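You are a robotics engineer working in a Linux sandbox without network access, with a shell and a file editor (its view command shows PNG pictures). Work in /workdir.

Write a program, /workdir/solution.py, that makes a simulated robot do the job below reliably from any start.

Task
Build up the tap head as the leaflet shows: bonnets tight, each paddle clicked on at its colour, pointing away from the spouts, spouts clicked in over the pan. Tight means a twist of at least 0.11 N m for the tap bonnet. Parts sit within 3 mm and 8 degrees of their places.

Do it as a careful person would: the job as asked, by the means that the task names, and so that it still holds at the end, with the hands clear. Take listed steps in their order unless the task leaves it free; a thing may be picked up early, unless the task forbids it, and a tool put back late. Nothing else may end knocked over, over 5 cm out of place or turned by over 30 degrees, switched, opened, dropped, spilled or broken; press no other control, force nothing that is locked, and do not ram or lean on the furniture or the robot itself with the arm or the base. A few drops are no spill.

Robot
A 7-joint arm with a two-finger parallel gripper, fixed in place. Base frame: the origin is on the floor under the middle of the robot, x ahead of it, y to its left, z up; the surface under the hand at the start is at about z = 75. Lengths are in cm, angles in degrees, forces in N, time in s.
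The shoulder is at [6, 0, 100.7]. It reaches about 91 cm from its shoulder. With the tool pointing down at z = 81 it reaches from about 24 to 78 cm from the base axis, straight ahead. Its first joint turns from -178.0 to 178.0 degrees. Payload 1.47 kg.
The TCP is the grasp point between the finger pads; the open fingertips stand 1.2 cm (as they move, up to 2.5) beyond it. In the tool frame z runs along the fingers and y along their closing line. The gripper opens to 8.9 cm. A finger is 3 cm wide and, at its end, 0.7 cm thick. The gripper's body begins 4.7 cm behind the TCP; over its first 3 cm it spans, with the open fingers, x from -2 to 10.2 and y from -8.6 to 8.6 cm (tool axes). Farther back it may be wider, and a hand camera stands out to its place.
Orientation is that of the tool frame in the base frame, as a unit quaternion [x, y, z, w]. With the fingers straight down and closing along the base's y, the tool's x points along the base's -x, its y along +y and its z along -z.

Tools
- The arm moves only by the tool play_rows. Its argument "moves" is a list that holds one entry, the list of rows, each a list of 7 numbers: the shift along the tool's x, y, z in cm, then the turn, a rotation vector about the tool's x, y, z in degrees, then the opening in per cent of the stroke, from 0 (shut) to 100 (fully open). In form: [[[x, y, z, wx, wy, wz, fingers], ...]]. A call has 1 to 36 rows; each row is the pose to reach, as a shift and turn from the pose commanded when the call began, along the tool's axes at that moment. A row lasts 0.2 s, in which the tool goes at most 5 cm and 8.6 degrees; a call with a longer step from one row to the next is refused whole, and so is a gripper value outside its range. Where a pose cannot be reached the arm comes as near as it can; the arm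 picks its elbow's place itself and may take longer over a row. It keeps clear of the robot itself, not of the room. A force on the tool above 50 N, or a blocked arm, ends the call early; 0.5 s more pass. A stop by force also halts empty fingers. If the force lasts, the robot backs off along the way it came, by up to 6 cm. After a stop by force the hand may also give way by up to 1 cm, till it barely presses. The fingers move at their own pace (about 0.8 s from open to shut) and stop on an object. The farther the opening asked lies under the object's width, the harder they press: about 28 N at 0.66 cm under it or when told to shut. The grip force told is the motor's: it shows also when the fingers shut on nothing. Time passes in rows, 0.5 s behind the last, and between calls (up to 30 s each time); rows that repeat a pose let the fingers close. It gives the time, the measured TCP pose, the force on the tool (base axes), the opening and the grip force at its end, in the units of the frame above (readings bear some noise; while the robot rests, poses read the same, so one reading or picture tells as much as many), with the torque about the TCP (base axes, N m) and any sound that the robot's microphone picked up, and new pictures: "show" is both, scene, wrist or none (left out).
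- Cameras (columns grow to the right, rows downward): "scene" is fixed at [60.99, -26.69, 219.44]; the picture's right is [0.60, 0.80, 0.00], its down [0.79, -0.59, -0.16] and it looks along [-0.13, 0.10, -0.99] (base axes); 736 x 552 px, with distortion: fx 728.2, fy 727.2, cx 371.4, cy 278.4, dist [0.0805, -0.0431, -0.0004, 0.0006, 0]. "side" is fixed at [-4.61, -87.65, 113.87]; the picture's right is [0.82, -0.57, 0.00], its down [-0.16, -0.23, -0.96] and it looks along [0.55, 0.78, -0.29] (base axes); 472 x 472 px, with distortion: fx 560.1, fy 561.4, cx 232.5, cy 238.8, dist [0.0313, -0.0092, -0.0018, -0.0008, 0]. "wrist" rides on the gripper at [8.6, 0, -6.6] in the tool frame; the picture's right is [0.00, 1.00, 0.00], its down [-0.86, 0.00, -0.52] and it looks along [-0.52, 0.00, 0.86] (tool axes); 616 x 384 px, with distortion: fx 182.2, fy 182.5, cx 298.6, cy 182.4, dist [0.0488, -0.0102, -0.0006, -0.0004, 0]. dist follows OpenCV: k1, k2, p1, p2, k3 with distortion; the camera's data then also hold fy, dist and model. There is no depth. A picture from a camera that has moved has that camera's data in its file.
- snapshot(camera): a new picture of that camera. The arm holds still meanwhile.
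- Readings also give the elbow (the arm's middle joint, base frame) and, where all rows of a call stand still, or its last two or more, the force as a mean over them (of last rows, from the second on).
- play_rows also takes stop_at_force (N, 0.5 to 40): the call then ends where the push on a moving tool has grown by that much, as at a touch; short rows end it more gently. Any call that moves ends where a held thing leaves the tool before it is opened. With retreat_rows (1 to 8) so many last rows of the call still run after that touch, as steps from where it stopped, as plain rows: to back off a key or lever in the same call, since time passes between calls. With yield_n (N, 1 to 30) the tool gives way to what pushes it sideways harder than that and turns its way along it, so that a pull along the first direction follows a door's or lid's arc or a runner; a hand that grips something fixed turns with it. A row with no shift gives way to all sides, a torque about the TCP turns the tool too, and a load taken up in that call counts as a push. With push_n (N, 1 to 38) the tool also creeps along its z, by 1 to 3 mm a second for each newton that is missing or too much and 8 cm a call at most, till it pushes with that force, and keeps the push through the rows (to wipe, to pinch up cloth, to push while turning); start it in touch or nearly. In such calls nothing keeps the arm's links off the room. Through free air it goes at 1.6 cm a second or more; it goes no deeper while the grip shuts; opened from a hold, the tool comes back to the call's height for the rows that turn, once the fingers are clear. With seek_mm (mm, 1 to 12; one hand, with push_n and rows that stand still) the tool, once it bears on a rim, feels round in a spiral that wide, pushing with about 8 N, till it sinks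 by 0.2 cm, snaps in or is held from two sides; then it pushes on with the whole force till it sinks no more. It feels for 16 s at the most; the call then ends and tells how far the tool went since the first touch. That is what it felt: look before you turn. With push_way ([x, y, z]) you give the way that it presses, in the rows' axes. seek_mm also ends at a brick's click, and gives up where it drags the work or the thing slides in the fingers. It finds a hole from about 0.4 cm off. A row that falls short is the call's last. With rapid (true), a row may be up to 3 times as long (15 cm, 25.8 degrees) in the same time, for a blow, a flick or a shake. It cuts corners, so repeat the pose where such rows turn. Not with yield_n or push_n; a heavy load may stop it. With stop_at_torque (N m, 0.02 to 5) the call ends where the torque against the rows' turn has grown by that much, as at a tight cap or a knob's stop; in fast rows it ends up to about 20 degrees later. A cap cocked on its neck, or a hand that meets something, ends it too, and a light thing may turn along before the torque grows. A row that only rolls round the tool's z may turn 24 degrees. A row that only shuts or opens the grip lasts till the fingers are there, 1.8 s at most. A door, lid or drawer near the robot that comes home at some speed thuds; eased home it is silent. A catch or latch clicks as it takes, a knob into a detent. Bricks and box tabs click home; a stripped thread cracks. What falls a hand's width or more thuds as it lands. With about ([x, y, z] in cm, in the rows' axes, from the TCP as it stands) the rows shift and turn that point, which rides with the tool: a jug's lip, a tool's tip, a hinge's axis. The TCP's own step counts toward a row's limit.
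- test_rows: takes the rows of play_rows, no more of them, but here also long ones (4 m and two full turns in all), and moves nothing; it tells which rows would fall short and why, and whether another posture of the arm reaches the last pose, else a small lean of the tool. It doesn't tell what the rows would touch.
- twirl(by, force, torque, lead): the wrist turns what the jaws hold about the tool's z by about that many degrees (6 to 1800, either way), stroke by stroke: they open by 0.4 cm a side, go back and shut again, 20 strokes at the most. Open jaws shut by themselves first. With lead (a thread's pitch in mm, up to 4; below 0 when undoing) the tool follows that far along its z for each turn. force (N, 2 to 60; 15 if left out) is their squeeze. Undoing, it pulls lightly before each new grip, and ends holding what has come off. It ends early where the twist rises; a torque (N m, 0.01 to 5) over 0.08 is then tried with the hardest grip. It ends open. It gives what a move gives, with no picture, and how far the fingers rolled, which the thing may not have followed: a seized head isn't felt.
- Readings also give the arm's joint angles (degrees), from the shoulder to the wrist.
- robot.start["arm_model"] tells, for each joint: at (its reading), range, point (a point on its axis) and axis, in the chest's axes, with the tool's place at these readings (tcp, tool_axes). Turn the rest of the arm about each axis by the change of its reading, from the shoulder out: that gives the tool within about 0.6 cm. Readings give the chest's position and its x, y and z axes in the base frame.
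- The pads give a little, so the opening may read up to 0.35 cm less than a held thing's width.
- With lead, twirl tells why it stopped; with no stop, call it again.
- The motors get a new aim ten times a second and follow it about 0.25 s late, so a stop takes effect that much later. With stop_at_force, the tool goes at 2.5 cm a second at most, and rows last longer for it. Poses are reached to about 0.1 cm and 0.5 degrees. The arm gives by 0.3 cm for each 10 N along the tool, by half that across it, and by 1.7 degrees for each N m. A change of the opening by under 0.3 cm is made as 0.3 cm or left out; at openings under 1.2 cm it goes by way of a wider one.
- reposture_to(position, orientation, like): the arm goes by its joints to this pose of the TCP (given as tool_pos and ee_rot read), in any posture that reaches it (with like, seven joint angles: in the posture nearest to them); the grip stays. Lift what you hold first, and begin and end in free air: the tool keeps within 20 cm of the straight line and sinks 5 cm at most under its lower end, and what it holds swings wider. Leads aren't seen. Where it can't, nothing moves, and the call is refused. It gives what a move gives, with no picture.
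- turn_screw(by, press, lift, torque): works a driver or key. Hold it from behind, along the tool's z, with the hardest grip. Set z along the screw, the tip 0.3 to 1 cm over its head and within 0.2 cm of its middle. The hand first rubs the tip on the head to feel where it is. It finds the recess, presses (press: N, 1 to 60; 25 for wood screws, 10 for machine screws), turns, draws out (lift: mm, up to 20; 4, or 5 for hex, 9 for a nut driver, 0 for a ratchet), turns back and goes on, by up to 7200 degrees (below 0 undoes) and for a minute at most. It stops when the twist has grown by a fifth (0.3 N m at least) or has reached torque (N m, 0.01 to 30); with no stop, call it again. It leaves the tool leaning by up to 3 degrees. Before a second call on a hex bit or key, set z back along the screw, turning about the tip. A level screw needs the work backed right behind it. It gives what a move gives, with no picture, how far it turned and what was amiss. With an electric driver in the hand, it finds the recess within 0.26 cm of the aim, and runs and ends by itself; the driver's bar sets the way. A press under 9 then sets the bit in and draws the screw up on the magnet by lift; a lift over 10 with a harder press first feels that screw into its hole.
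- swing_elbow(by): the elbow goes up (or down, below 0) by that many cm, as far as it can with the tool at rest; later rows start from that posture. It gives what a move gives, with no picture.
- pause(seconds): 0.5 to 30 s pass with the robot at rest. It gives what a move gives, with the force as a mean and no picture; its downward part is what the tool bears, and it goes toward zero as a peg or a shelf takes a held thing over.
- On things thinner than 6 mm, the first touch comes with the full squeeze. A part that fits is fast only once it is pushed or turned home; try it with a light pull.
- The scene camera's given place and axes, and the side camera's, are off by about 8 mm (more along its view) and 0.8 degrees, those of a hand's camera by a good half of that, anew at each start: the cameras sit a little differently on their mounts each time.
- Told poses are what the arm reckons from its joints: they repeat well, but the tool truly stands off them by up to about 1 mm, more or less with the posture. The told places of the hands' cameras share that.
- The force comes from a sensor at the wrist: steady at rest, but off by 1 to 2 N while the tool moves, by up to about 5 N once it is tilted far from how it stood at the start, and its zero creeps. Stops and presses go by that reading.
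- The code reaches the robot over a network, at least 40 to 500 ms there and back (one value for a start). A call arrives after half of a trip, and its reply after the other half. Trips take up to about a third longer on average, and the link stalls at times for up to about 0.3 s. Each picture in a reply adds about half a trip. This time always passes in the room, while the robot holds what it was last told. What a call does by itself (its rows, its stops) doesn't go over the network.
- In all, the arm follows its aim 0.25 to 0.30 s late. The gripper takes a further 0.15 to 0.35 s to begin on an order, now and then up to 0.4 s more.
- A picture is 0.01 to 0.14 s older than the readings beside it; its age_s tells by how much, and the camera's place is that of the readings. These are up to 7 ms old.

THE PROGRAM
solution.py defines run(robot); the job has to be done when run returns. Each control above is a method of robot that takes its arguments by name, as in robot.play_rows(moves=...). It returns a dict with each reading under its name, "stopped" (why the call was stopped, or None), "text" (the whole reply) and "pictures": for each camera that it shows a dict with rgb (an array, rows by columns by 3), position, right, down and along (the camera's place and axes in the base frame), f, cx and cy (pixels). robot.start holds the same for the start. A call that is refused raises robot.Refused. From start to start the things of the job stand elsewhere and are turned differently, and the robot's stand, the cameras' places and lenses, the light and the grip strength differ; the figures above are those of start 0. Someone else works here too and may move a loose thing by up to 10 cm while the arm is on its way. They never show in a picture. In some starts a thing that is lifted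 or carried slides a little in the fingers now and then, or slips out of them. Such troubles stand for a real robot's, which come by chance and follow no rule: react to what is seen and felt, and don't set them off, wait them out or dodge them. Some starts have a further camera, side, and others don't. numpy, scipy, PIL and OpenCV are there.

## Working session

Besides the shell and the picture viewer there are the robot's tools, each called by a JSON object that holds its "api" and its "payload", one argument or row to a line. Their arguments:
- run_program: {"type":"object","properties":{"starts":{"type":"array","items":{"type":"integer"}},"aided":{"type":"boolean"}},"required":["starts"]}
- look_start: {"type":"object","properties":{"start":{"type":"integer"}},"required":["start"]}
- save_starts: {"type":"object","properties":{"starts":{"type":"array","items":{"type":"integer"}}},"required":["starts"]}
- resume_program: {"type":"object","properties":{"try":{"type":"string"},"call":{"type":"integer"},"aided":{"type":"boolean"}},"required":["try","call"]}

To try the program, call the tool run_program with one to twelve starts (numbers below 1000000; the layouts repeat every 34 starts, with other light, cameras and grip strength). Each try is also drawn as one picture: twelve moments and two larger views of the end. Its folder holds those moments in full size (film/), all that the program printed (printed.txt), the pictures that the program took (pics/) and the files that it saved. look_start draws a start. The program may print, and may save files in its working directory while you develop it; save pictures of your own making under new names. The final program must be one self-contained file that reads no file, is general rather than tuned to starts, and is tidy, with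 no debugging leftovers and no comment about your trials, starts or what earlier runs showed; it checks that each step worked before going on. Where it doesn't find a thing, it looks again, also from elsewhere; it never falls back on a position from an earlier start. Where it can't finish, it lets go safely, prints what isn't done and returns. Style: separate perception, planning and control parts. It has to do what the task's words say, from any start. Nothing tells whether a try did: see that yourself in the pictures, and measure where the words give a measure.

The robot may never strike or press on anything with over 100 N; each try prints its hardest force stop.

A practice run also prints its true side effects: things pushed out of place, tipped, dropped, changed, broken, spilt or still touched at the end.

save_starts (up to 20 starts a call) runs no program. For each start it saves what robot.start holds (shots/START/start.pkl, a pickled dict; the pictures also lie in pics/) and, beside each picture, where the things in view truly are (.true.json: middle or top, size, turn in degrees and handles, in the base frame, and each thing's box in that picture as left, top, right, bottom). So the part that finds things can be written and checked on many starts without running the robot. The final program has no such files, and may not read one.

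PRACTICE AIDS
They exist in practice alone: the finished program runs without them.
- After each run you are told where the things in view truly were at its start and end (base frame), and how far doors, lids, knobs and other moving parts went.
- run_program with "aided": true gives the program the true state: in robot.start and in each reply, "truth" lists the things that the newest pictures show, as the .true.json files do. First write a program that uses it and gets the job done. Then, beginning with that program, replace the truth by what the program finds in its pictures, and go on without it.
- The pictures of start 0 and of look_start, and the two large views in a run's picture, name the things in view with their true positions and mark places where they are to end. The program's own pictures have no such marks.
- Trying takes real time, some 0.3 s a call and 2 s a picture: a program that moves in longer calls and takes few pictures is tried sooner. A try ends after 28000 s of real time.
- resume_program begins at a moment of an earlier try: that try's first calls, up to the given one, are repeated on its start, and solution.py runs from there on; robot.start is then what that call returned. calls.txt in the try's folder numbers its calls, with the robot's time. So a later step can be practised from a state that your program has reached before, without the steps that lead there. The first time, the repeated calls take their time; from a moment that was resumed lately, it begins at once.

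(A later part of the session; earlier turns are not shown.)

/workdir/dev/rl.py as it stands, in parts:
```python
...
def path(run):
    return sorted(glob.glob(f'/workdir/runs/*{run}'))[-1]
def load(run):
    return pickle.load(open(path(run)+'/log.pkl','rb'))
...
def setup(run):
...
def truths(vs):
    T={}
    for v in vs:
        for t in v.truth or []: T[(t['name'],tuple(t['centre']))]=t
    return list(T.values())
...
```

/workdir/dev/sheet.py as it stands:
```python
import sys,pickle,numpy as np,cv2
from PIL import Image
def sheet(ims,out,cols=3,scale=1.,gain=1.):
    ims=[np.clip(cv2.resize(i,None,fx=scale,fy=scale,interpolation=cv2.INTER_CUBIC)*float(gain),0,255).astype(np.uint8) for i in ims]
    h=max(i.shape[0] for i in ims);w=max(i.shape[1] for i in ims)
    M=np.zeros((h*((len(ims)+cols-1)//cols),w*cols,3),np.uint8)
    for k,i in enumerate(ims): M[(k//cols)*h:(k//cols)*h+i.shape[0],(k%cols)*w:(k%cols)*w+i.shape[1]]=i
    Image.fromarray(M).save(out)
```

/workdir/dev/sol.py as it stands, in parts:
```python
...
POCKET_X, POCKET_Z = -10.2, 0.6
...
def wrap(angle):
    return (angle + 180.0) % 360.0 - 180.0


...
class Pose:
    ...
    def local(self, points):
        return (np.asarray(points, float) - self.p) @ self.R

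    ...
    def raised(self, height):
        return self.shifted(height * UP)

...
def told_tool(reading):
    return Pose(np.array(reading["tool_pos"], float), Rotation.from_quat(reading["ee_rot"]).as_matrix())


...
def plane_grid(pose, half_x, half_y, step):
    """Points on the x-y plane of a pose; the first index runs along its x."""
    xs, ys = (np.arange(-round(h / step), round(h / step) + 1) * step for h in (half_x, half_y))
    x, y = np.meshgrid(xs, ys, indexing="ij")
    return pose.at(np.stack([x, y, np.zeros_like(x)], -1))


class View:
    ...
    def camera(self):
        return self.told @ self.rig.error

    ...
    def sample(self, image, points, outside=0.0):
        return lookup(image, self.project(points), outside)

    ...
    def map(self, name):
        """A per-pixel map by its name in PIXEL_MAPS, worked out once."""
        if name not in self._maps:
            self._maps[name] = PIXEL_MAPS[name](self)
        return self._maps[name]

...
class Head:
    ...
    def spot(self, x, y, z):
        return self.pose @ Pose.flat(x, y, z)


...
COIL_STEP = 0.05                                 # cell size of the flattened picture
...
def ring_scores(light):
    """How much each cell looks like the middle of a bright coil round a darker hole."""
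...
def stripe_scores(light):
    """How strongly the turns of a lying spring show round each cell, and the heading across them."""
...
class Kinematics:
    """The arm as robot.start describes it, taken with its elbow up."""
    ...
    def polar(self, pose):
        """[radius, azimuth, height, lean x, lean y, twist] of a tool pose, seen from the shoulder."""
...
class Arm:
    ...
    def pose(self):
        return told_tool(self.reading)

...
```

```bash
cd /workdir && sed -n 340,630p src/80_job.py
```

```text
    def comb_for_springs(self):
        """Close looks all over the station, till one shows a spring."""
        for row, x in enumerate((-12, -21, -3, 6)):
            for y in range(-40, 41, 10):
                with suppress(Trouble):
                    springs = self.hands.search_springs(self.head.spot(x, y * (-1) ** row, 0), 4.5, 5.0)
                    if springs := [spring for spring in springs if not self.stock.doubts(spring)]:
                        return springs
        return []

    def fetch(self, part, place, height):
        """Holds a part at some height over a place; one that lies awkwardly is first set down elsewhere."""
        thing = self.choose(part)
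        for _ in range(6):
            view = self.hands.inspect(thing)
            plan = self.hands.planner(thing).to_place(thing, place)
            if plan:
                self.hands.take(thing, plan[0], view)
                return self.hands.carry(plan[1], height)
            may_topple = not thing.upright and part.kind in (PLUNGER, PADDLE)
            thing = self.hands.move_aside(thing, view)
            if may_topple:
                self.look_round()
                thing = self.choose(part)
        raise Trouble(f"no grasp fits the {part.name}")

    def clear_pocket(self):
        """Sets the springs that lie where the pan goes out on the bench."""
        for y in VALVE_YS:
            area = self.head.spot(POCKET_X, y, POCKET_Z)
            for _ in range(4):
                springs = [spring for spring in self.hands.search_springs(area, 3.6, 4.8)
                           if (np.abs(self.head.pose.local(spring.middle)[:2] - [POCKET_X, 0]) < [4.3, 13.4]).all()]
                if not springs:
                    break
                spring = max(springs, key=self.stock.promise)
                self.hands.move_aside(spring, self.hands.inspect(spring))

    # ---- fitting ----

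    def in_place(self, part):
        """Whether a close look shows a part at its place. A grille that rides on the pan's rim is noted as loose."""
        seen = fitted_part(part, self.hands.look_at(part))
        if seen and part.kind is GRILLE and seen.support < 0.7:
            self.stock.loose = [thing for thing in self.stock.loose if thing.kind is not GRILLE] + [seen]
            return False
        return seen is not None

    def fit(self, part, bring_home):
        """Has a part brought home, unless it has got there in a failed try, and checks that it is."""
        self.stock.missing = [thing for thing in self.stock.missing if thing.kind is part.kind]
        if self.failures and self.in_place(part):
            self.stock.loose = [thing for thing in self.stock.loose if np.linalg.norm(thing.middle - part.middle) > 1.2]
            self.stock.missing = [thing for thing in self.stock.missing if np.linalg.norm(thing.middle - part.middle) > 5]
            self.stock.fixed.append(part)
            return
        bring_home(part)
        part.taken_after = self.hands.part.taken_after
        self.stock.fixed.append(part)
        try:
            self.hands.let_go(0.35 if part.kind is PAN else 0.9)
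            if not self.in_place(part):
                raise Trouble(f"the {part.name} does not show at its place")
        except Trouble:
            self.stock.fixed.remove(part)
            self.stock.missing.append(replace(part))
            raise

    def seat_pan(self, part):
        off_the_block = -0.08 * part.pose.R[:, 0]
        seat = self.fetch(part, part.pose.shifted(off_the_block), 4.5)
        self.hands.insert(seat, 0.15, 0.9)
        self.arm.spiral_in(seat.shifted(-off_the_block).at_height(self.arm.aim.p[2] + 0.05), 0.0)

    def seat_grille(self, part):
        """The last circling also brings the pan to the middle of its play."""
        seat = self.fetch(part, part.pose, 3.5)
        self.hands.insert(seat, 0.15, 0.9)
        self.arm.spiral_in(seat.at_height(self.arm.aim.p[2] + 0.05), 0.25)

    def centre_grille(self, grille):
        """Slides the grille by its tab to the middle of its play, if it lies off that."""
        tab = pinch(180, 0, 0, 1.9, 0.6)
        for allowed in (0.19, 0.22, 0.25, 0.28):
            seen = fitted_part(grille, self.hands.look_at(grille))
            if not seen:
                raise Trouble("the grille does not show in the pan")
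            if np.linalg.norm(seen.pose.p - grille.pose.p) < allowed:
                return
            self.hands.nip(Pose(seen.pose.p, grille.pose.R) @ tab, 2.2, 0.0)
            self.arm.spiral_in(grille.pose @ tab, 0.0)
            self.hands.let_go()
        raise Trouble("the grille does not stay in the middle of the pan")

    def seat_plunger(self, part):
        self.hands.insert(self.fetch(part, part.pose, 4.0), 0.3, 1.0)

    def right_stem(self, plunger):
        """Sees that a plunger stands straight in its valve; jaws that close on its stem from two sides right it."""
        outward = heading(plunger.pose.p - self.arm.kinematics.shoulder)
        for yaw in (180, 270, 225, 135):
            if stem_stands(plunger, self.hands.look_at(plunger)):
                return
            self.hands.nip(Pose.flat(*plunger.pose.p, outward) @ pinch(yaw, 0, 0, 3.2, 0.6), 4.4, 0.3)
            self.hands.let_go()
        raise Trouble("the plunger does not stand straight")

    def seat_spring(self, part):
        """It is let go with its foot in the valve's neck, and sinks the rest of the way."""
        for thing in [thing for thing in self.stock.loose if np.linalg.norm(thing.middle - part.middle) < 3]:
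            self.hands.move_aside(thing, self.hands.inspect(thing))
        self.right_stem(plunger_under(part))
        self.hands.insert(self.fetch(part, part.pose.raised(0.65), 4.0), 0.2, 0.9, beyond=0.2)

    def seat_bonnet(self, part):
        self.hands.insert(self.fetch(part, part.pose, 3.8), 0.3, 0.75)

    def seat_paddle(self, part):
        self.hands.insert(self.fetch(part, part.pose, 2.6), 0.3, 0.85)

    def seat_spout(self, part):
        seat = self.fetch(part, part.pose, 2.6)
        self.arm.sounds.clear()
        self.hands.insert(seat, 0.1, 0.55, beyond=1.0)
        self.click(part, (19, 26))

    def click(self, part, forces):
        """Presses down, harder if need be, till a part is heard to snap home."""
        for force in forces:
            self.arm.press(force, rows=12, yield_n=2)
            print("  pressed", self.arm.sounds, self.arm.pose.local(part.pose.p).round(2), self.arm.reading["ft_force"])  # DEV
            self.arm.ease_off()
            print("  eased", self.arm.pose.local(part.pose.p).round(2), self.arm.reading["ft_force"])  # DEV
            if any("snap" in sound or "click" in sound for sound in self.arm.sounds):
                return self.clicked.append(part)
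        raise Trouble(f"the {part.name} did not click home")

    def feel_top(self, top, opening):
        """Sets the fingertips down on a spot. Gives how much higher they met something."""
        pose = top @ pinch(180, 0, 0, 0.0, opening)
        self.hands.travel(pose.raised(3.2), max(opening, 1.4))
        if not opening:
            self.arm.set_grip(0.0)
        self.arm.feel(pose.raised(-0.6))
        print("  top", round(self.hands.short_of(pose), 2))  # DEV
        return self.hands.short_of(pose)

    def grip_bonnet(self, grip):
        self.hands.nip(grip, 4.4, 2.4)
        if not self.arm.gripping or self.hands.short_of(grip) > 0.5:
            raise Trouble("the bonnet could not be gripped")

    def tighten(self, bonnet):
        """Starts the bonnet on its thread under a push, screws it down till it is tight, and feels that it is down."""
        home = bonnet.pose.raised(THREAD_END_Z - THREAD_START_Z)
        grip = Pose.flat(*bonnet.pose.p) @ pinch(heading(home.p - self.arm.kinematics.shoulder) + 270, 0, 0, 0.4, 3.14)
        self.grip_bonnet(grip)
        if self.failures:                        # it may have dropped past the start of its thread
            self.arm.feel(grip.raised(2.0), 0.3, 4.0)
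            self.arm.feel(grip)
            self.hands.let_go(1.2)
            self.grip_bonnet(grip)
        self.arm.press(5)
        turned = self.arm.roll(200, 12, push_n=5, stop_at_torque=0.12)
        print("  rolled", round(turned), self.arm.reading["stopped"], (self.arm.pose.p - grip.p).round(2))  # DEV
        for _ in range(4):
            turned += self.arm.twirl(1400 - turned, THREAD_LEAD_MM, torque=0.2)
            print("  twirled", round(turned), self.arm.reading["stopped"], (self.arm.pose.p - grip.p).round(2))  # DEV
            if self.arm.reading["stopped"] or turned > 1300:
                break
        if "twist" not in str(self.arm.reading["stopped"]):
            raise Trouble("the bonnet did not get tight")
        tight = self.arm.aim
        self.hands.rise()
        if self.feel_top(home.raised(1.8), 1.4) > 0.3:
            self.hands.rise()
            self.hands.travel(tight.raised(4.0), 4.4)
            self.arm.feel(tight, 0.4, 4.0)
            self.arm.twirl(-turned - 60, -THREAD_LEAD_MM, torque=0.4)
            raise Trouble("the bonnet had bound on its thread")
        self.hands.rise()
        bonnet.pose = home

    def point_paddle(self, paddle):
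        """Sees that a paddle, still loose on its stem, points straight back; closing jaws bring its lever round."""
        for _ in range(3):
            seen = fitted_part(paddle, self.hands.look_at(paddle))
            if not seen:
                raise Trouble(f"the {paddle.name} does not show on its stem")
            if abs(wrap(seen.pose.yaw - paddle.pose.yaw)) < 3.5:
                return
            lever = paddle.pose @ Pose.flat(3.2, 0, 0) @ pinch(180, 0, 0, 0.0, 1.6)
            self.hands.nip(lever, 5.6, 1.7)
            self.hands.let_go()
        raise Trouble(f"the {paddle.name} does not point away from the spouts")

    def click_spout(self, spout):
        """For a spout that slid from the fingers in its socket; any other was clicked in as it was brought."""
        if spout in self.clicked:
            return
        grasp = all_grasps(SPOUT, 0)[0]
        self.hands.nip(grasp.on(spout.pose), grasp.opening, 0.0, 8.0)
        self.arm.sounds.clear()
        self.click(spout, (19, 26))
        self.hands.let_go()

    def click_paddle(self, paddle):
        if paddle in self.clicked:
            return
        self.point_paddle(paddle)
        if abs(self.feel_top(paddle.pose.raised(1.9), 0.0)) > 0.5:
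            raise Trouble(f"the {paddle.name} is not down on its stem")
        self.arm.sounds.clear()
        self.click(paddle, (32, 37))
        self.hands.rise()

    # ---- the steps, and what to do when one fails ----

    def steps(self):
        """The leaflet's steps in their order, as (what, how)."""
        def fitting(part, bring_home, where=""):
            return f"fitting the {part.name}{where}", partial(self.fit, part, bring_home)

        spot = self.head.spot
        valves = [(y, colour, f" of the {colour} valve") for y, colour in zip(VALVE_YS, self.head.colours)]
        pan, grille = Thing(PAN, spot(POCKET_X, 0, POCKET_Z)), Thing(GRILLE, spot(POCKET_X, 0, GRILLE_Z))
        steps = [("clearing the pocket", self.clear_pocket), fitting(pan, self.seat_pan),
                 fitting(grille, self.seat_grille), ("centring the grille", partial(self.centre_grille, grille))]
        steps += [fitting(Thing(PLUNGER, spot(0, y, PLUNGER_Z)), self.seat_plunger, where) for y, _, where in valves]
        steps += [fitting(Thing(SPRING, spot(0, y, SPRING_Z)), self.seat_spring, where) for y, _, where in valves]
        for y, _, where in valves:
            bonnet = Thing(BONNET, spot(0, y, THREAD_START_Z))
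            steps += [fitting(bonnet, self.seat_bonnet, where), (f"tightening the bonnet{where}", partial(self.tighten, bonnet))]
        for y, colour, _ in valves:
            paddle = Thing(PADDLE, spot(0, y, PADDLE_Z), colour)
            steps += [fitting(paddle, self.seat_paddle), (f"clicking the {paddle.name} on", partial(self.click_paddle, paddle))]
        for y, _, where in valves:
            spout = Thing(SPOUT, spot(SOCKET_X, y, SPOUT_Z))
            steps += [fitting(spout, self.seat_spout, where), (f"clicking the spout{where} in", partial(self.click_spout, spout))]
        return steps

    def persist(self, what, step):
        """Does a step; after each failure it frees the hand, looks round and tries again. True if it worked."""
        print(what)  # DEV
        for self.failures in range(self.TRIES):
            try:
                if self.failures:
                    self.hands.free_the_hand()
                    for part in list(self.stock.missing):
                        self.hands.trace(part)
                    self.look_round()
                step()
                return True
            except Exception as trouble:
                print(f"While {what}: {trouble}")
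                isinstance(trouble, Trouble) or print(__import__("traceback").format_exc())  # DEV
        return False

    def stand_clear(self):
        """Ends with an empty hand high over the bench."""
        for _ in range(3):
            with suppress(Trouble):
                if self.hands.part or self.arm.aim.p[2] < BENCH_Z + 14:
                    self.hands.free_the_hand()
                return self.hands.travel(self.arm.kinematics.drawn_in(self.arm.aim.at_height(BENCH_Z + 27)), FULL_OPENING)
        with suppress(Trouble):
            if self.hands.holding():
                self.arm.feel(self.arm.aim.at_height(BENCH_Z + 2.5), 0.4)
            self.hands.let_go()

    def do_all(self):
        try:
            self.begin()
        except Trouble as trouble:
            return print(f"Nothing is done: {trouble}.")
        left = self.steps()
        while left and self.persist(*left[0]):
            left.pop(0)
        self.stand_clear()
        print("Not done: " + "; ".join(what for what, _ in left) + "." if left else "The tap head is built up.")


def run(robot):
    Job(robot).do_all()
```

```bash
cd /workdir && cp -r src dev/src_ctx9 && cat dev/rl.py dev/calls.py dev/resume.py dev/inject.py dev/shim.py dev/build.py; grep -n "While" runs/028_start186/out.txt | head
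```

```text
"""helpers to load run logs"""
import sys,pickle,glob; sys.path.insert(0,'/workdir/dev')
import numpy as np,cv2
import sol
from sol import *
from sheet import sheet
def path(run):
    return sorted(glob.glob(f'/workdir/runs/*{run}'))[-1]
def load(run):
    return pickle.load(open(path(run)+'/log.pkl','rb'))
def pic(r,c='wrist'):
    p=dict(r['pictures'][c]); p['rgb']=cv2.imdecode(p['rgb'],1); return p
def views(log,rig=None):
    s=log[0][2]
    rig=rig or Rig(told_tool(s).inverse()@told_camera(s['pictures']['wrist']))
    out=[];op=s['opening']
    for i,(n,kw,r,w) in enumerate(log):
        op=r.get('opening',op)
        if 'wrist' in r['pictures']:
            v=View(pic(r),op,rig); v.i=i; v.where=w; v.truth=r.get('truth'); out.append(v)
    return out,rig
SH=np.array([6,0,100.7])
def setup(run):
    log=load(run); vs,rig=views(log)
    f=path(run)+'/calib.pkl'
    import os
    if os.path.exists(f):
        rig.error,rig.wood,rig.white,rig.mount,hp,hc=[Pose(*x) if isinstance(x,list) else x for x in pickle.load(open(f,'rb'))]; head=Head(hp,hc)
    else:
        cal=[v for v in vs if 'calibrate' in v.where][-8:]
        ms=[]
        for v in cal:
            ms.append(told_tool(log[v.i-1][2]).inverse()@v.told)
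        rig.mount=Pose(np.mean([m.p for m in ms],0),Rotation.from_matrix([m.R for m in ms]).mean().as_matrix())
        head=find_head(cal[0],SH); m=calibrate(cal,head,rig); learn_colours(cal,head,rig)
        pickle.dump([[x.p,x.R] if isinstance(x,Pose) else x for x in (rig.error,rig.wood,rig.white,rig.mount,head.pose,head.colours)],open(f,'wb'))
    for v in vs: v.forget()
    return log,vs,rig,head
def truths(vs):
    T={}
    for v in vs:
        for t in v.truth or []: T[(t['name'],tuple(t['centre']))]=t
    return list(T.values())
SURV=['014_start1','014_start10']+[f'015_start{k}' for k in (36,39,45,48,50,55,58,59,62,66,34)]
def true_thing(t):
    n=t['name']; c=np.array(t['centre']); z=t['foot_top_z'][0]; y=t['yaw']; d=lambda a: about_z(a)[:,0]
    if t['tilt']>45:
        k={'tap spring':SPRING}.get(n)
        if k is None: return None
        return Thing(k,k.laid(1,Pose.flat(c[0],c[1],c[2]-.7,y+180)))
    if 'pan' in n: return Thing(PAN,Pose.flat(c[0],c[1],z,y+90))
    if 'grille' in n: return Thing(GRILLE,Pose.flat(c[0],c[1],z,y+90))
    if 'plunger' in n: return Thing(PLUNGER,Pose.flat(c[0],c[1],z))
    if 'spring' in n: return Thing(SPRING,Pose.flat(c[0],c[1],z))
    if 'bonnet' in n: return Thing(BONNET,Pose.flat(c[0],c[1],z))
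    if 'paddle' in n: c=c-1.85*d(y+90); return Thing(PADDLE,Pose.flat(c[0],c[1],z,y+90),n.split()[0])
    if 'spout' in n:
        c=c-2.85*d(y-90); R=about_z(y+90)@turn([0,-3,0]); return Thing(SPOUT,Pose(np.r_[c[:2],z]+0.1*d(y+90),R))
def overlay(v,things,half=40,scale=4,gain=1.3,centre=None):
    c=v.project(np.vstack(things[0].solids).mean(0) if centre is None else centre).round().astype(int)
    M=np.array([[scale,0,-(c[0]-half)*scale+(scale-1)/2],[0,scale,-(c[1]-half)*scale+(scale-1)/2]],float)
    im=np.clip(cv2.warpAffine(v.rgb,M,(2*half*scale,2*half*scale),flags=cv2.INTER_CUBIC)*gain,0,255).astype(np.uint8)
    for t,col in zip(things,[(0,255,0),(255,0,255),(0,255,255)]*9):
        P=np.vstack([outline(v,[t.pose.at(s) for s in g])[0] for g in t.kind.looks])
        for p in v.project(P)@M[:,:2].T+M[:,2]: cv2.circle(im,tuple(np.round(p).astype(int).tolist()),0 if scale<4 else 1,col,-1)
    return im
def near_views(vs,p,dmax=38,steep=.6):
    out=[v for v in vs if np.linalg.norm(v.camera.p-p)<dmax and unit(v.camera.p-p)[2]>steep and (v.sample(v.map('open'),p+ring(1.2,0.5,6))>.99).all()]
    return sorted(out,key=lambda v:np.linalg.norm(v.camera.p-p))
def stock_of(run):
    log,vs,rig,head=setup(run); sv=[v for v in vs if 'survey' in v.where or 'calibrate' in v.where][:18]
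    st=Stock(head,[Thing(TAP_HEAD,head.pose)]); st.update(sv); return st,Kinematics(log[0][2]),[t for t in map(true_thing,truths(sv)) if t],rig
KINDS={k.name:k for k in (PAN,GRILLE,PLUNGER,SPRING,BONNET,PADDLE,SPOUT,RACK,PEG_PLATE,TAP_HEAD)}
def untuple(t): return t and t[0] in KINDS and Thing(KINDS[t[0]],Pose(t[1],t[2]),t[3],t[4]) or None
def traced_state(run,n):
    """stock as it was after the look round that followed trace n"""
    log,vs,rig,head=setup(run); d=pickle.load(open(path(run)+f'/trace_{n:04d}.pkl','rb'))
    things=[t for t in map(untuple,d['things']) if t]
    fixed=[t for t in things if t.kind is TAP_HEAD or (t.support==0 and np.abs(head.pose.local(t.pose.p)[:2]).max()<12)]
    wit=[v for v in vs if v.i in d['snaps']]
    found=find_dropped(untuple(d['part']),wit,[c.astype(np.float32)/255 for c in d['changes']],things)
    st=Stock(head,fixed)
    if found: found.witnesses=wit; st.loose.append(found)
    sv=[v for v in vs if v.i>n and 'survey' in v.where][:10]
    if len(sv)==10: st.update(sv)
    return st,Kinematics(log[0][2]),found,wit,vs,d
from rl import *
run,a,b=sys.argv[1],int(sys.argv[2]),int(sys.argv[3])
log,vs,rig,head=setup(run); kin=Kinematics(log[0][2])
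for i in range(a,b+1):
    n,kw,r,w=log[i]
    if 'tool_pos' not in r: print(i,n,w[-60:]); continue
    m=kw.get('moves',[[]])[0]
    print(i,n,len(m),np.round(m[-1],1).tolist() if m else '',{k:v for k,v in kw.items() if k not in('moves','push_way')} or '','H',head.pose.local(r['tool_pos']).round(1).tolist(),'op',r['opening'],'F',r['ft_force'],'J',np.round(r['joint angles']).astype(int).tolist() if len(sys.argv)>4 else '',str(r['stopped'] or '')[:60],w[-50:])

# ---- dev: resume a recorded try with the job's state rebuilt ----
import pickle as _pk, glob as _gl
def resumed_job(robot, name, first):
    d = sorted(_gl.glob(f'/workdir/runs/*{name}'))[-1]
    start = dict(_pk.load(open(d + '/log.pkl', 'rb'))[0][2]); now = robot.start
    robot.start = start; job = Job(robot); robot.start = now
    arm, rig = job.arm, job.arm.rig
    rig.error, rig.wood, rig.white, rig.mount, hp, hc = [Pose(*x) if isinstance(x, list) else x for x in _pk.load(open(d + '/calib.pkl', 'rb'))]
    arm.mounts = [rig.mount] * 30; arm.reading = now; arm.aim = told_tool(now); arm.grip = now['opening'] - (1.0 if now['grip_force'] > 5 else 0)
    job.head = job.scout.head = Head(hp, hc); job.stock = Stock(job.head, [Thing(TAP_HEAD, hp)], unknown=np.zeros(Grid.SHAPE, np.float32)); job.hands = Handler(arm, job.stock)
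    steps = job.steps()
    while steps and first not in steps[0][0]:
        what, step = steps.pop(0)
        if what.startswith('fitting'): job.stock.fixed.append(step.args[0])
        if what.startswith('tight'): step.args[0].pose = step.args[0].pose.raised(THREAD_END_Z - THREAD_START_Z)
    return job, steps
def run(robot):
    name, first, *count = open('/workdir/dev/resume.txt').read().strip().split('|')
    job, steps = resumed_job(robot, name, first)
    if 'experiment' in globals(): return experiment(job, steps)
    job.hands.free_the_hand(); job.look_round()
    for step in steps[:int(count[0]) if count else 99]:
        if not job.persist(*step): break
    job.stand_clear(); print('resumed run ends')

# ---- dev: deliberate drops, to test the recovery ----
_ODDS = dict(pan=.5, grille=.1, plunger=.15, spring=.05, bonnet=.05, paddle=.4, spout=.5)
_rng = None; _count = {}
_carry = Handler.carry
def _dropping(self, pose, height):
    global _rng
    _rng = _rng or np.random.default_rng(int(1e4 * abs(self.stock.head.pose.p[0] * 977)) % 99991)
    name = self.part.kind.name; fitting = pose.p[2] > 75.4
    if fitting and not self.arm.job.failures and _rng.random() < _ODDS[name]:
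        load = [skin(replace(self.part, pose=self.grasp.tool.inverse()).solids, 1.5)]
        path = self.planner().route(self.arm.aim, (pose @ self.grasp.tool).raised(height), self.arm.wrist, self.arm.opening, load)
        far = np.cumsum([0] + [np.linalg.norm(a.p - b.p) + 0.3 for a, b in zip(path, path[1:])])
        k = int(np.searchsorted(far, max(0, 1.4 * _rng.random() - .4) * far[-1]))
        if k: self.arm.follow(path[:k])
        self.arm.grip = self.arm.opening + 1.2; self.arm.follow(path[k:k + 5] + [path[min(k + 4, len(path) - 1)]] * 2); self.arm.set_grip(self.arm.grip); self.arm.set_grip(self.arm.grip)
        self.holding = lambda: (self.__dict__.pop('holding'), False)[1]
        raise Trouble(f'INJECTED drop at {self.stock.head.pose.local(self.arm.pose.p).round()}')
    return _carry(self, pose, height)
Handler.carry = _dropping
_init = Job.__init__
def _init2(self, robot): _init(self, robot); self.arm.job = self
Job.__init__ = _init2
Job.TRIES = 5


# ---- development recorder (not part of the final program) ----
import pickle as _pickle, time as _time, traceback as _tb, sys as _sys
class _Recorder:
    def __init__(self, robot):
        self._r = robot; self.start = robot.start; self.Refused = robot.Refused
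        self.log = [("start", {}, self._pack(robot.start), "")]
    def _pack(self, r):
        r = dict(r)
        r["pictures"] = {c: {**p, "rgb": cv2.imencode(".png", np.asarray(p["rgb"]))[1]} for c, p in (r.get("pictures") or {}).items()}
        return r
    def __getattr__(self, name):
        def call(**kw):
            r = getattr(self._r, name)(**kw)
            where = ">".join(f.name for f in _tb.extract_stack()[:-1] if f.filename.endswith("solution.py"))
            self.log.append((name, kw, self._pack(r), where))
            return r
        return call
_run = run
def run(robot):
    rec = _Recorder(robot); t = _time.time()
    import builtins, io
    lines = []; real = builtins.print
    def quiet(*a, **k):
        s = io.StringIO(); real(*a, file=s, **k); lines.append(f"[{len(rec.log)-1}] " + s.getvalue())
    builtins.print = quiet
    try:
        _run(rec)
    except SystemExit:
        pass
    finally:
        builtins.print = real
        _pickle.dump(rec.log, open("log.pkl", "wb")); open("out.txt", "w").write("".join(lines))
        print("real", round(_time.time() - t), "cpu", round(_time.process_time()), "|", lines[-1][:200] if lines else "")
def DEV_dump(hands, part, views, changes, found):
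    th = lambda t: t and (t.kind.name, t.pose.p, t.pose.R, t.colour, t.support)
    rec = hands.arm.robot; n = len(rec.log) - 1; rig = hands.arm.rig
    snaps = [i for i, e in enumerate(rec.log) if e[0] == 'snapshot'][-len(views):] if views else []
    olds = [(o.told.p, o.told.R, np.asarray(o.picture)) for o in hands.retaken[-4:]]
    _pickle.dump(dict(part=th(part), snaps=snaps, changes=[(255 * c).astype(np.uint8) for c in changes], found=th(found), olds=olds,
                      things=[th(t) for t in hands.stock.things], rig=[rig.error.p, rig.error.R, rig.mount.p, rig.mount.R, rig.wood, rig.white]), open(f'trace_{n:04d}.pkl', 'wb'))
    T = [t for i in snaps for t in rec.log[i][2].get('truth') or [] if part.kind.name in t['name'] and part.colour in t['name']]
    t = min(T, key=lambda t: np.linalg.norm(t['centre'] - (found or part).middle), default=None)
    print('  traced', part.name, part.middle.round(), '->', found and (found.middle.round(1), round(float(np.degrees(np.arccos(min(1, found.pose.R[2, 2]))))), round(found.support, 2)), 'true', t and (t['centre'], t['tilt']))
import glob,sys
s=''.join(open(f).read() for f in sorted(glob.glob('/workdir/src/*.py')))
open('/workdir/dev/sol.py','w').write(s)
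if 'lib' not in sys.argv:
    for a in sys.argv[1:]:
        if a.endswith('.py'): s+='\n'+open(a).read()
    if 'final' not in sys.argv: s+=open('/workdir/dev/shim.py').read()
    open('/workdir/solution.py','w').write(s)
10:[60] While fitting the pan: the pan slipped from the fingers
25:[127] While fitting the plunger of the red valve: the arm fell short of a pose
26:[129] While fitting the plunger of the red valve: the arm fell short of a pose
27:[131] While fitting the plunger of the red valve: the arm fell short of a pose
28:[133] While fitting the plunger of the red valve: the arm fell short of a pose
29:[135] While fitting the plunger of the red valve: the arm fell short of a pose
30:[137] While fitting the plunger of the red valve: the arm fell short of a pose
31:[139] While fitting the plunger of the red valve: the arm fell short of a pose
```

```bash
cd /workdir && cat > /tmp/j.py <<'E'
from rl import *
log=load(sys.argv[1]); kin=Kinematics(log[0][2]); print(kin.limits.tolist())
for i in range(int(sys.argv[2]),int(sys.argv[3])):
    n,kw,r,w=log[i]
    if 'tool_pos' in r: print(i,n,len(kw.get('moves',[[]])[0]),kin.polar(told_tool(r)).round().astype(int).tolist(),np.round(r['joint angles']).astype(int).tolist(),np.round(r['elbow']).astype(int).tolist(),w.split('>',4)[-1][-45:])
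E
dev/py /tmp/j.py 028_start186 100 132; python - <<'E'
import pickle
log=pickle.load(open('/workdir/runs/028_start186/log.pkl','rb'))
for i in (127,128,129): print(i,log[i][2]['text'][:700].replace('\n',' | '))
E
```

```text
[[-175.0, 175.0], [-116.0, 118.0], [-175.0, 175.0], [-3.0, 181.0], [-175.0, 175.0], [-95.0, 178.0], [-175.0, 175.0]]
100 swing_elbow 0 [42, -35, 81, 20, 3, 278] [81, -18, -123, 134, 6, 42, -111] [8, -12, 128] lle>fetch>take>travel>follow>raise_elbow>call
101 play_rows 22 [42, -27, 85, 1, 0, 118] [102, -2, -130, 137, -1, 41, 62] [11, -3, 130] eat_grille>fetch>take>travel>follow>play>call
102 play_rows 2 [42, -27, 85, 0, 0, 114] [102, -1, -129, 138, -2, 41, 67] [11, -3, 130] eat_grille>fetch>take>travel>follow>play>call
104 play_rows 18 [42, -27, 79, 0, 0, 113] [110, -12, -138, 139, -15, 34, 78] [13, -8, 129] at_grille>fetch>take>feel><genexpr>>play>call
105 play_rows 3 [42, -27, 79, 0, 0, 113] [110, -12, -138, 139, -15, 34, 78] [13, -8, 129] fit>seat_grille>fetch>take>set_grip>play>call
106 play_rows 4 [42, -27, 81, 0, 0, 113] [108, -8, -135, 138, -10, 36, 74] [12, -6, 129] >seat_grille>fetch>take>move>follow>play>call
107 play_rows 2 [42, -27, 85, 0, 0, 113] [105, -2, -132, 137, -2, 42, 68] [11, -3, 130] >seat_grille>fetch>take>move>follow>play>call
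108 swing_elbow 0 [42, -27, 85, 0, 0, 113] [105, -2, -132, 137, -2, 42, 68] [11, -3, 130] le>fetch>carry>travel>follow>raise_elbow>call
109 play_rows 26 [43, 22, 84, 0, 0, 157] [137, -7, -115, 136, -10, 41, 30] [14, -1, 130] at_grille>fetch>carry>travel>follow>play>call
111 play_rows 2 [42, 22, 84, 0, 0, 158] [137, -7, -115, 136, -11, 41, 30] [14, -1, 130] fit>seat_grille>insert>move>follow>play>call
112 play_rows 29 [42, 22, 80, 0, 0, 158] [143, -16, -122, 137, -23, 37, 39] [17, -3, 128] t>seat_grille>insert>feel><genexpr>>play>call
113 play_rows 18 [42, 22, 80, 0, 0, 158] [142, -16, -121, 137, -23, 37, 39] [17, -3, 128] fit>seat_grille>spiral_in>play>call
114 play_rows 3 [42, 22, 80, 0, 0, 158] [142, -16, -121, 137, -23, 37, 39] [17, -3, 128] fit>let_go>set_grip>play>call
115 play_rows 3 [42, 22, 83, 0, 0, 158] [136, -10, -113, 137, -14, 41, 32] [14, -1, 129] fit>let_go>rise>follow>play>call
116 swing_elbow 0 [42, 22, 83, 0, 0, 158] [136, -10, -113, 137, -14, 41, 32] [14, -1, 129] k_at>look_down>travel>follow>raise_elbow>call
117 play_rows 8 [36, 26, 83, -7, -13, 154] [152, 22, -116, 160, 32, 21, 8] [0, 8, 129] ace>look_at>look_down>travel>follow>play>call
118 play_rows 3 [36, 26, 83, -7, -13, 154] [152, 22, -116, 160, 32, 20, 8] [0, 8, 129] e>look_at>look_down>travel>set_grip>play>call
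120 play_rows 2 [36, 26, 83, -7, -13, 154] [152, 22, -116, 160, 32, 20, 8] [0, 8, 129] lle>look_at>look_down>travel>follow>play>call
122 swing_elbow 0 [36, 26, 83, -7, -13, 154] [158, 18, -123, 160, 22, 19, 14] [1, 7, 129] k_at>look_down>travel>follow>raise_elbow>call
123 play_rows 18 [63, 27, 84, 4, -3, 236] [166, -51, -125, 86, -41, 62, -34] [31, -2, 117] ect>look_at>look_down>travel>follow>play>call
125 play_rows 3 [63, 27, 84, 4, -3, 236] [166, -51, -125, 86, -41, 62, -34] [31, -2, 117] _plunger>fetch>take>travel>set_grip>play>call
126 swing_elbow 0 [63, 27, 84, 4, -3, 236] [171, -46, -133, 87, -33, 59, -38] [30, 0, 118] ger>fetch>take>travel>follow>raise_elbow>call
127 play_rows 6 [67, 32, 86, 1, 0, 254] [175, -77, -93, 63, -77, 92, -47] [35, 3, 107] at_plunger>fetch>take>travel>follow>play>call
128 play_rows 3 [67, 32, 86, 1, 0, 254] [175, -77, -93, 63, -77, 92, -47] [35, 3, 107] free_the_hand>let_go>set_grip>play>call
129 play_rows 3 [67, 32, 87, 1, -1, 254] [176, -76, -93, 63, -76, 93, -47] [35, 3, 107] free_the_hand>let_go>rise>follow>play>call
130 play_rows 3 [67, 31, 87, 1, -1, 254] [176, -76, -93, 63, -76, 93, -47] [35, 3, 107] free_the_hand>let_go>set_grip>play>call
131 play_rows 3 [67, 31, 88, 1, -1, 254] [176, -76, -92, 62, -76, 94, -47] [35, 3, 108] free_the_hand>let_go>rise>follow>play>call
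127 clock: 227.5 | tool_pos: [63.0, 35.04, 85.82] | ee_rot: [0.603, 0.798, 0.005, -0.006] | ft_force: [0.7, -0.2, -0.3] | moment: [0.02, 0.11, 0.0] | opening: 2.24 | grip_force: 0.1 | joint angles: [175.4, -77.2, -93.1, 63.4, -76.7, 92.3, -47.0] | elbow: [34.99, 2.91, 106.91] | out of reach, approached as far as the arm can: row 4 (row 4: joint 1 at its end (1 is at the shoulder); short by 1.0 cm and 3.0 degrees) | joints allow a turn about the tool's z of: [220.0, -120.0] | chest position: [-0.0, -0.01, 100.7] | chest axes: [[1.0, -0.0001, 0.0], [0.0001, 1.0, 0.0], [0.0, 0.0, 1.0]]
128 clock: 229.3 | tool_pos: [62.98, 35.06, 85.83] | ee_rot: [0.603, 0.798, 0.005, -0.006] | ft_force: [0.4, -0.3, -0.1] | mean force: [0.43, -0.12, -0.1] | moment: [0.05, 0.06, 0.0] | opening: 3.04 | grip_force: 0.1 | joint angles: [175.4, -77.2, -93.1, 63.4, -76.6, 92.3, -47.0] | elbow: [34.99, 2.91, 106.91] | joints allow a turn about the tool's z of: [220.0, -120.0] | chest position: [-0.0, -0.01, 100.7] | chest axes: [[1.0, 0.0, 0.0], [0.0, 1.0, 0.0], [0.0, 0.0, 1.0]]
129 clock: 230.2 | tool_pos: [63.09, 34.98, 86.81] | ee_rot: [0.603, 0.798, 0.007, -0.004] | ft_force: [0.2, 0.1, -0.1] | moment: [0.0, 0.03, 0.01] | opening: 3.04 | grip_force: 0.0 | joint angles: [175.6, -76.4, -92.8, 62.8, -76.1, 93.0, -47.4] | elbow: [34.9, 3.01, 107.31] | out of reach, approached as far as the arm can: row 1 (row 1: joint 1 at its end (1 is at the shoulder); short by 1.0 cm and 0.0 degrees) | joints allow a turn about the tool's z of: [220.0, -120.0] | chest position: [-0.0, -0.01, 100.7] | chest axes: [[1.0, 0.0, 0.0], [0.0, 1.0, 0.0], [0.0, 0.0, 1.0]]
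```

```bash
cd /workdir && dev/py /tmp/j.py 028_start186 60 100 | cut -c1-130; cat > /tmp/j2.py <<'E'
from rl import *
import os
for d in sorted(glob.glob('/workdir/runs/02[3789]_start*')):
    if not os.path.exists(d+'/log.pkl'): continue
    log=pickle.load(open(d+'/log.pkl','rb')); kin=Kinematics(log[0][2])
    J=np.array([r['joint angles']+[kin.polar(told_tool(r))[1]] for n,kw,r,w in log if 'tool_pos' in r])
    dev=np.abs(wrap(J[:,0]-J[:,7]))
    print(d[-13:],len(J),'J3 max',np.abs(J[:,2]).max().round(),'n>70',(np.abs(J[:,2])>70).sum(),'dev max',dev.max().round(),'n>80',(dev>80).sum(),'J1',np.abs(J[:,0]).max().round(),'swings',sum(n=='swing_elbow' for n,*_ in log),'repost',sum(n=='reposture_to' for n,*_ in log))
E
dev/py /tmp/j2.py
```

```text
[[-175.0, 175.0], [-116.0, 118.0], [-175.0, 175.0], [-3.0, 181.0], [-175.0, 175.0], [-95.0, 178.0], [-175.0, 175.0]]
60 play_rows 36 [42, 22, 80, 0, 0, 248] [33, 8, -11, 138, 2, 34, -70] [14, 4, 129] fit>seat_pan>insert>feel><genexpr>>play>call
61 play_rows 3 [42, 22, 80, 0, 0, 248] [33, 8, -11, 138, 2, 34, -70] [14, 4, 129] free_the_hand>let_go>set_grip>play>call
62 play_rows 3 [42, 22, 83, 0, 0, 248] [33, 4, -11, 137, 1, 39, -69] [13, 3, 130] free_the_hand>let_go>rise>follow>play>call
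63 play_rows 22 [48, 21, 88, -23, 4, 93] [48, 14, -19, 116, -20, 60, 106] [15, 8, 128] trace>travel>follow>play>call
64 play_rows 3 [49, 21, 88, -24, 5, 79] [53, 16, -24, 114, -20, 61, 120] [15, 9, 127] trace>travel>follow>play>call
65 play_rows 3 [49, 21, 88, -24, 5, 79] [53, 16, -24, 114, -20, 61, 120] [15, 9, 127] trace>travel>set_grip>play>call
67 play_rows 20 [48, 20, 90, -6, 1, 232] [32, 7, -9, 120, -6, 54, -46] [14, 4, 129] trace>travel>follow>play>call
68 play_rows 8 [47, 20, 90, 0, 0, 280] [27, 5, -7, 122, 1, 53, -101] [13, 3, 129] trace>travel>follow>play>call
70 play_rows 22 [49, 17, 89, 0, 0, 164] [35, 10, -18, 120, 4, 51, 14] [15, 4, 129] trace>travel>follow>play>call
72 play_rows 23 [46, 16, 90, 0, 0, 44] [39, 3, -24, 124, 2, 53, 135] [12, 2, 130] trace>travel>follow>play>call
74 play_rows 17 [51, -31, 92, 0, -25, 180] [15, -2, -46, 136, -4, 20, 3] [9, -3, 130] look_round>survey>fly>follow>play>call
76 swing_elbow 0 [51, -31, 92, 0, -25, 180] [15, -2, -46, 136, -4, 20, 3] [9, -3, 130] look_round>survey>fly>follow>raise_elbow>ca
77 play_rows 5 [45, -15, 92, 0, -25, 180] [20, -16, -37, 148, -24, 21, 18] [3, -4, 130] look_round>survey>fly>follow>play>call
79 play_rows 7 [44, 10, 92, 0, -25, 180] [36, -18, -29, 150, -20, 21, 14] [4, -5, 130] look_round>survey>fly>follow>play>call
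81 play_rows 6 [51, 31, 92, 0, -25, 180] [53, -2, -22, 136, -2, 20, 2] [10, 2, 130] look_round>survey>fly>follow>play>call
83 play_rows 7 [65, 46, 92, 0, -25, 180] [58, 21, -13, 106, 10, 28, -8] [15, 12, 126] look_round>survey>fly>follow>play>call
85 play_rows 6 [51, 60, 94, 0, -10, 180] [68, 2, -8, 122, 0, 46, 0] [9, 5, 130] look_round>survey>fly>follow>play>call
87 play_rows 7 [34, 45, 94, 0, -10, 180] [59, -33, -13, 154, -10, 49, 8] [1, -11, 128] look_round>survey>fly>follow>play>call
89 play_rows 6 [28, 15, 93, 0, -22, 180] [30, -61, -18, 174, -24, 46, 16] [-13, -13, 119] look_round>survey>fly>follow>play>call
91 play_rows 9 [28, -24, 94, 0, -10, 180] [6, -53, -27, 161, -27, 61, 22] [-14, -5, 122] look_round>survey>fly>follow>play>call
93 play_rows 5 [34, -45, 94, 0, -10, 180] [-2, -41, -39, 152, -32, 55, 25] [-10, -3, 126] look_round>survey>fly>follow>play>call
95 play_rows 12 [36, 26, 84, -6, -13, 154] [36, -14, -10, 160, -23, 23, 47] [5, -2, 130] ace>look_at>look_down>travel>follow>play>
97 play_rows 16 [42, -35, 81, 20, 3, 278] [66, -30, -109, 134, -14, 43, -96] [4, -17, 125] ect>look_at>look_down>travel>follow>pla
99 play_rows 3 [42, -35, 81, 20, 3, 278] [66, -30, -109, 134, -14, 43, -96] [4, -17, 125] t_grille>fetch>take>travel>set_grip>play
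/023_start145 331 J3 max 77.0 n>70 2 dev max 94.0 n>80 1 J1 97.0 swings 8 repost 1
/023_start153 314 J3 max 54.0 n>70 0 dev max 41.0 n>80 0 J1 71.0 swings 2 repost 1
/023_start154 314 J3 max 154.0 n>70 47 dev max 154.0 n>80 46 J1 155.0 swings 16 repost 1
/023_start156 308 J3 max 47.0 n>70 0 dev max 45.0 n>80 0 J1 88.0 swings 1 repost 1
/023_start158 377 J3 max 70.0 n>70 1 dev max 61.0 n>80 0 J1 65.0 swings 7 repost 1
/023_start159 320 J3 max 63.0 n>70 0 dev max 79.0 n>80 0 J1 86.0 swings 6 repost 1
/023_start162 300 J3 max 58.0 n>70 0 dev max 58.0 n>80 0 J1 61.0 swings 4 repost 1
/023_start163 348 J3 max 73.0 n>70 1 dev max 105.0 n>80 1 J1 114.0 swings 8 repost 1
/023_start165 296 J3 max 45.0 n>70 0 dev max 44.0 n>80 0 J1 50.0 swings 1 repost 1
/023_start169 319 J3 max 69.0 n>70 0 dev max 63.0 n>80 0 J1 98.0 swings 5 repost 1
/027_start178 535 J3 max 52.0 n>70 0 dev max 50.0 n>80 0 J1 105.0 swings 14 repost 1
/027_start179 534 J3 max 73.0 n>70 2 dev max 62.0 n>80 0 J1 66.0 swings 10 repost 1
/027_start180 124 J3 max 54.0 n>70 0 dev max 56.0 n>80 0 J1 60.0 swings 12 repost 1
/027_start181 363 J3 max 53.0 n>70 0 dev max 53.0 n>80 0 J1 69.0 swings 6 repost 1
/027_start182 222 J3 max 175.0 n>70 41 dev max 173.0 n>80 41 J1 176.0 swings 21 repost 1
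/027_start183 379 J3 max 48.0 n>70 0 dev max 72.0 n>80 0 J1 82.0 swings 1 repost 1
/027_start184 298 J3 max 84.0 n>70 6 dev max 114.0 n>80 14 J1 112.0 swings 25 repost 1
/027_start185 712 J3 max 175.0 n>70 29 dev max 175.0 n>80 28 J1 171.0 swings 37 repost 1
/028_start186 98 J3 max 138.0 n>70 42 dev max 145.0 n>80 42 J1 176.0 swings 8 repost 1
/028_start187 374 J3 max 58.0 n>70 0 dev max 46.0 n>80 0 J1 84.0 swings 1 repost 1
/028_start188 500 J3 max 72.0 n>70 2 dev max 106.0 n>80 1 J1 108.0 swings 6 repost 2
/028_start189 611 J3 max 75.0 n>70 2 dev max 73.0 n>80 0 J1 119.0 swings 19 repost 1
/028_start190 403 J3 max 48.0 n>70 0 dev max 48.0 n>80 0 J1 97.0 swings 3 repost 1
/028_start191 230 J3 max 56.0 n>70 0 dev max 59.0 n>80 0 J1 50.0 swings 5 repost 1
/028_start192 361 J3 max 41.0 n>70 0 dev max 43.0 n>80 0 J1 48.0 swings 2 repost 1
/028_start193 369 J3 max 58.0 n>70 0 dev max 51.0 n>80 0 J1 58.0 swings 4 repost 1
```

```bash
cd /workdir && sed -n 1,14p runs/028_start191/out.txt; cat > /tmp/s.py <<'E'
from rl import *
log,vs,rig,head=setup('028_start191')
for t in truths(vs[:20]):
    if 'spring' in t['name']: print(t['name'],head.pose.local(t['centre']).round(2),t['tilt'],round(wrap(t['yaw']-head.pose.yaw)))
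ims=[]
for v in vs:
    if 'search_springs' in v.where or 'clear_pocket' in v.where:
        area=head.spot(POCKET_X,2,POCKET_Z)
        points = plane_grid(area.raised(1.4), 4.6, 5.8, COIL_STEP)
        light = np.log(v.sample(v.map("light"), points) + 0.15 * v.map("level"))
        st,h=stripe_scores(light); rg=ring_scores(light)
        near=np.linalg.norm(head.pose.local(points)[...,:2]-[-11.6,2],axis=-1)<1.0
        print(v.i,head.pose.local(v.camera.p).round(1),'stripe',st[near].max().round(2),'ring',rg[near].max().round(2),'all',st.max().round(2),v.where[-40:])
        ims.append(np.hstack([np.clip(v.sample(v.rgb,points)*1.1,0,255).astype(np.uint8),np.repeat((np.clip(st/1.5,0,1)*255).astype(np.uint8)[...,None],3,-1)]))
ims=ims[:8]+[ims[0]*0]*(len(ims[:8])%2)
cv2.imwrite('v/a.png',cv2.resize(np.vstack([np.hstack(ims[k:k+2]) for k in range(0,len(ims),2)]),None,fx=1.5,fy=1.5)[...,::-1])
E
dev/py /tmp/s.py
```

```text
[38] clearing the pocket
[44]   seen spring 1.35 [-0.04 -0.11] [45.76 10.07 76.32]
[47]   seen spring 0.19 [0. 0.] [45.76 10.07 76.32]
[49]   took spring 1 1.36 18.8 [ 41.  14.  78.  -0.  -0. 348.]
[64] fitting the pan
[67]    ends 0.62 0.69
[67]   seen pan 0.62 [-0.07  0.01] [30.72 28.37 75.02]
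[71]    ends 0.61 0.67
[71]   seen pan 0.61 [-0.   -0.03] [30.72 28.34 75.02]
[73]   took pan 0 5.6 28.4 [ 38.  49.  78.   0.  -0. 226.]
[74]    ends 0.61 0.64
[80]   down True 1.41
[81]   seek [-0.6   0.64  1.4 ] None
[84]   down True 1.41
tap spring [-8.96 -0.91  1.28] 90 -88
tap spring [-11.57   2.08   1.28] 90 83
tap spring [-16.9   11.56   0.68] 0 51
40 [-10.1   7.7  14.3] stripe 1.08 ring 0.48 all 1.44 ear_pocket>search_springs>look_down>look
42 [-9.4  0.1 14.3] stripe 0.74 ring 0.55 all 1.32 ear_pocket>search_springs>look_down>look
44 [-8.2 -1.1 13.2] stripe 1.41 ring 0.43 all 1.41 ar_pocket>inspect>look_at>look_down>look
47 [-18.6  -0.5  14.2] stripe 0.66 ring 0.37 all 0.66 ersist>clear_pocket>move_aside>take>look
54 [  6.2 -27.5  16.2] stripe 0.03 ring -0.0 all 0.03 ar_pocket>move_aside>set_down>carry>look
62 [-9.3  0.  14.3] stripe 0.73 ring 0.5 all 1.31 ear_pocket>search_springs>look_down>look
64 [-10.6  -9.3  14.3] stripe 0.4 ring 0.15 all 0.51 ear_pocket>search_springs>look_down>look
```

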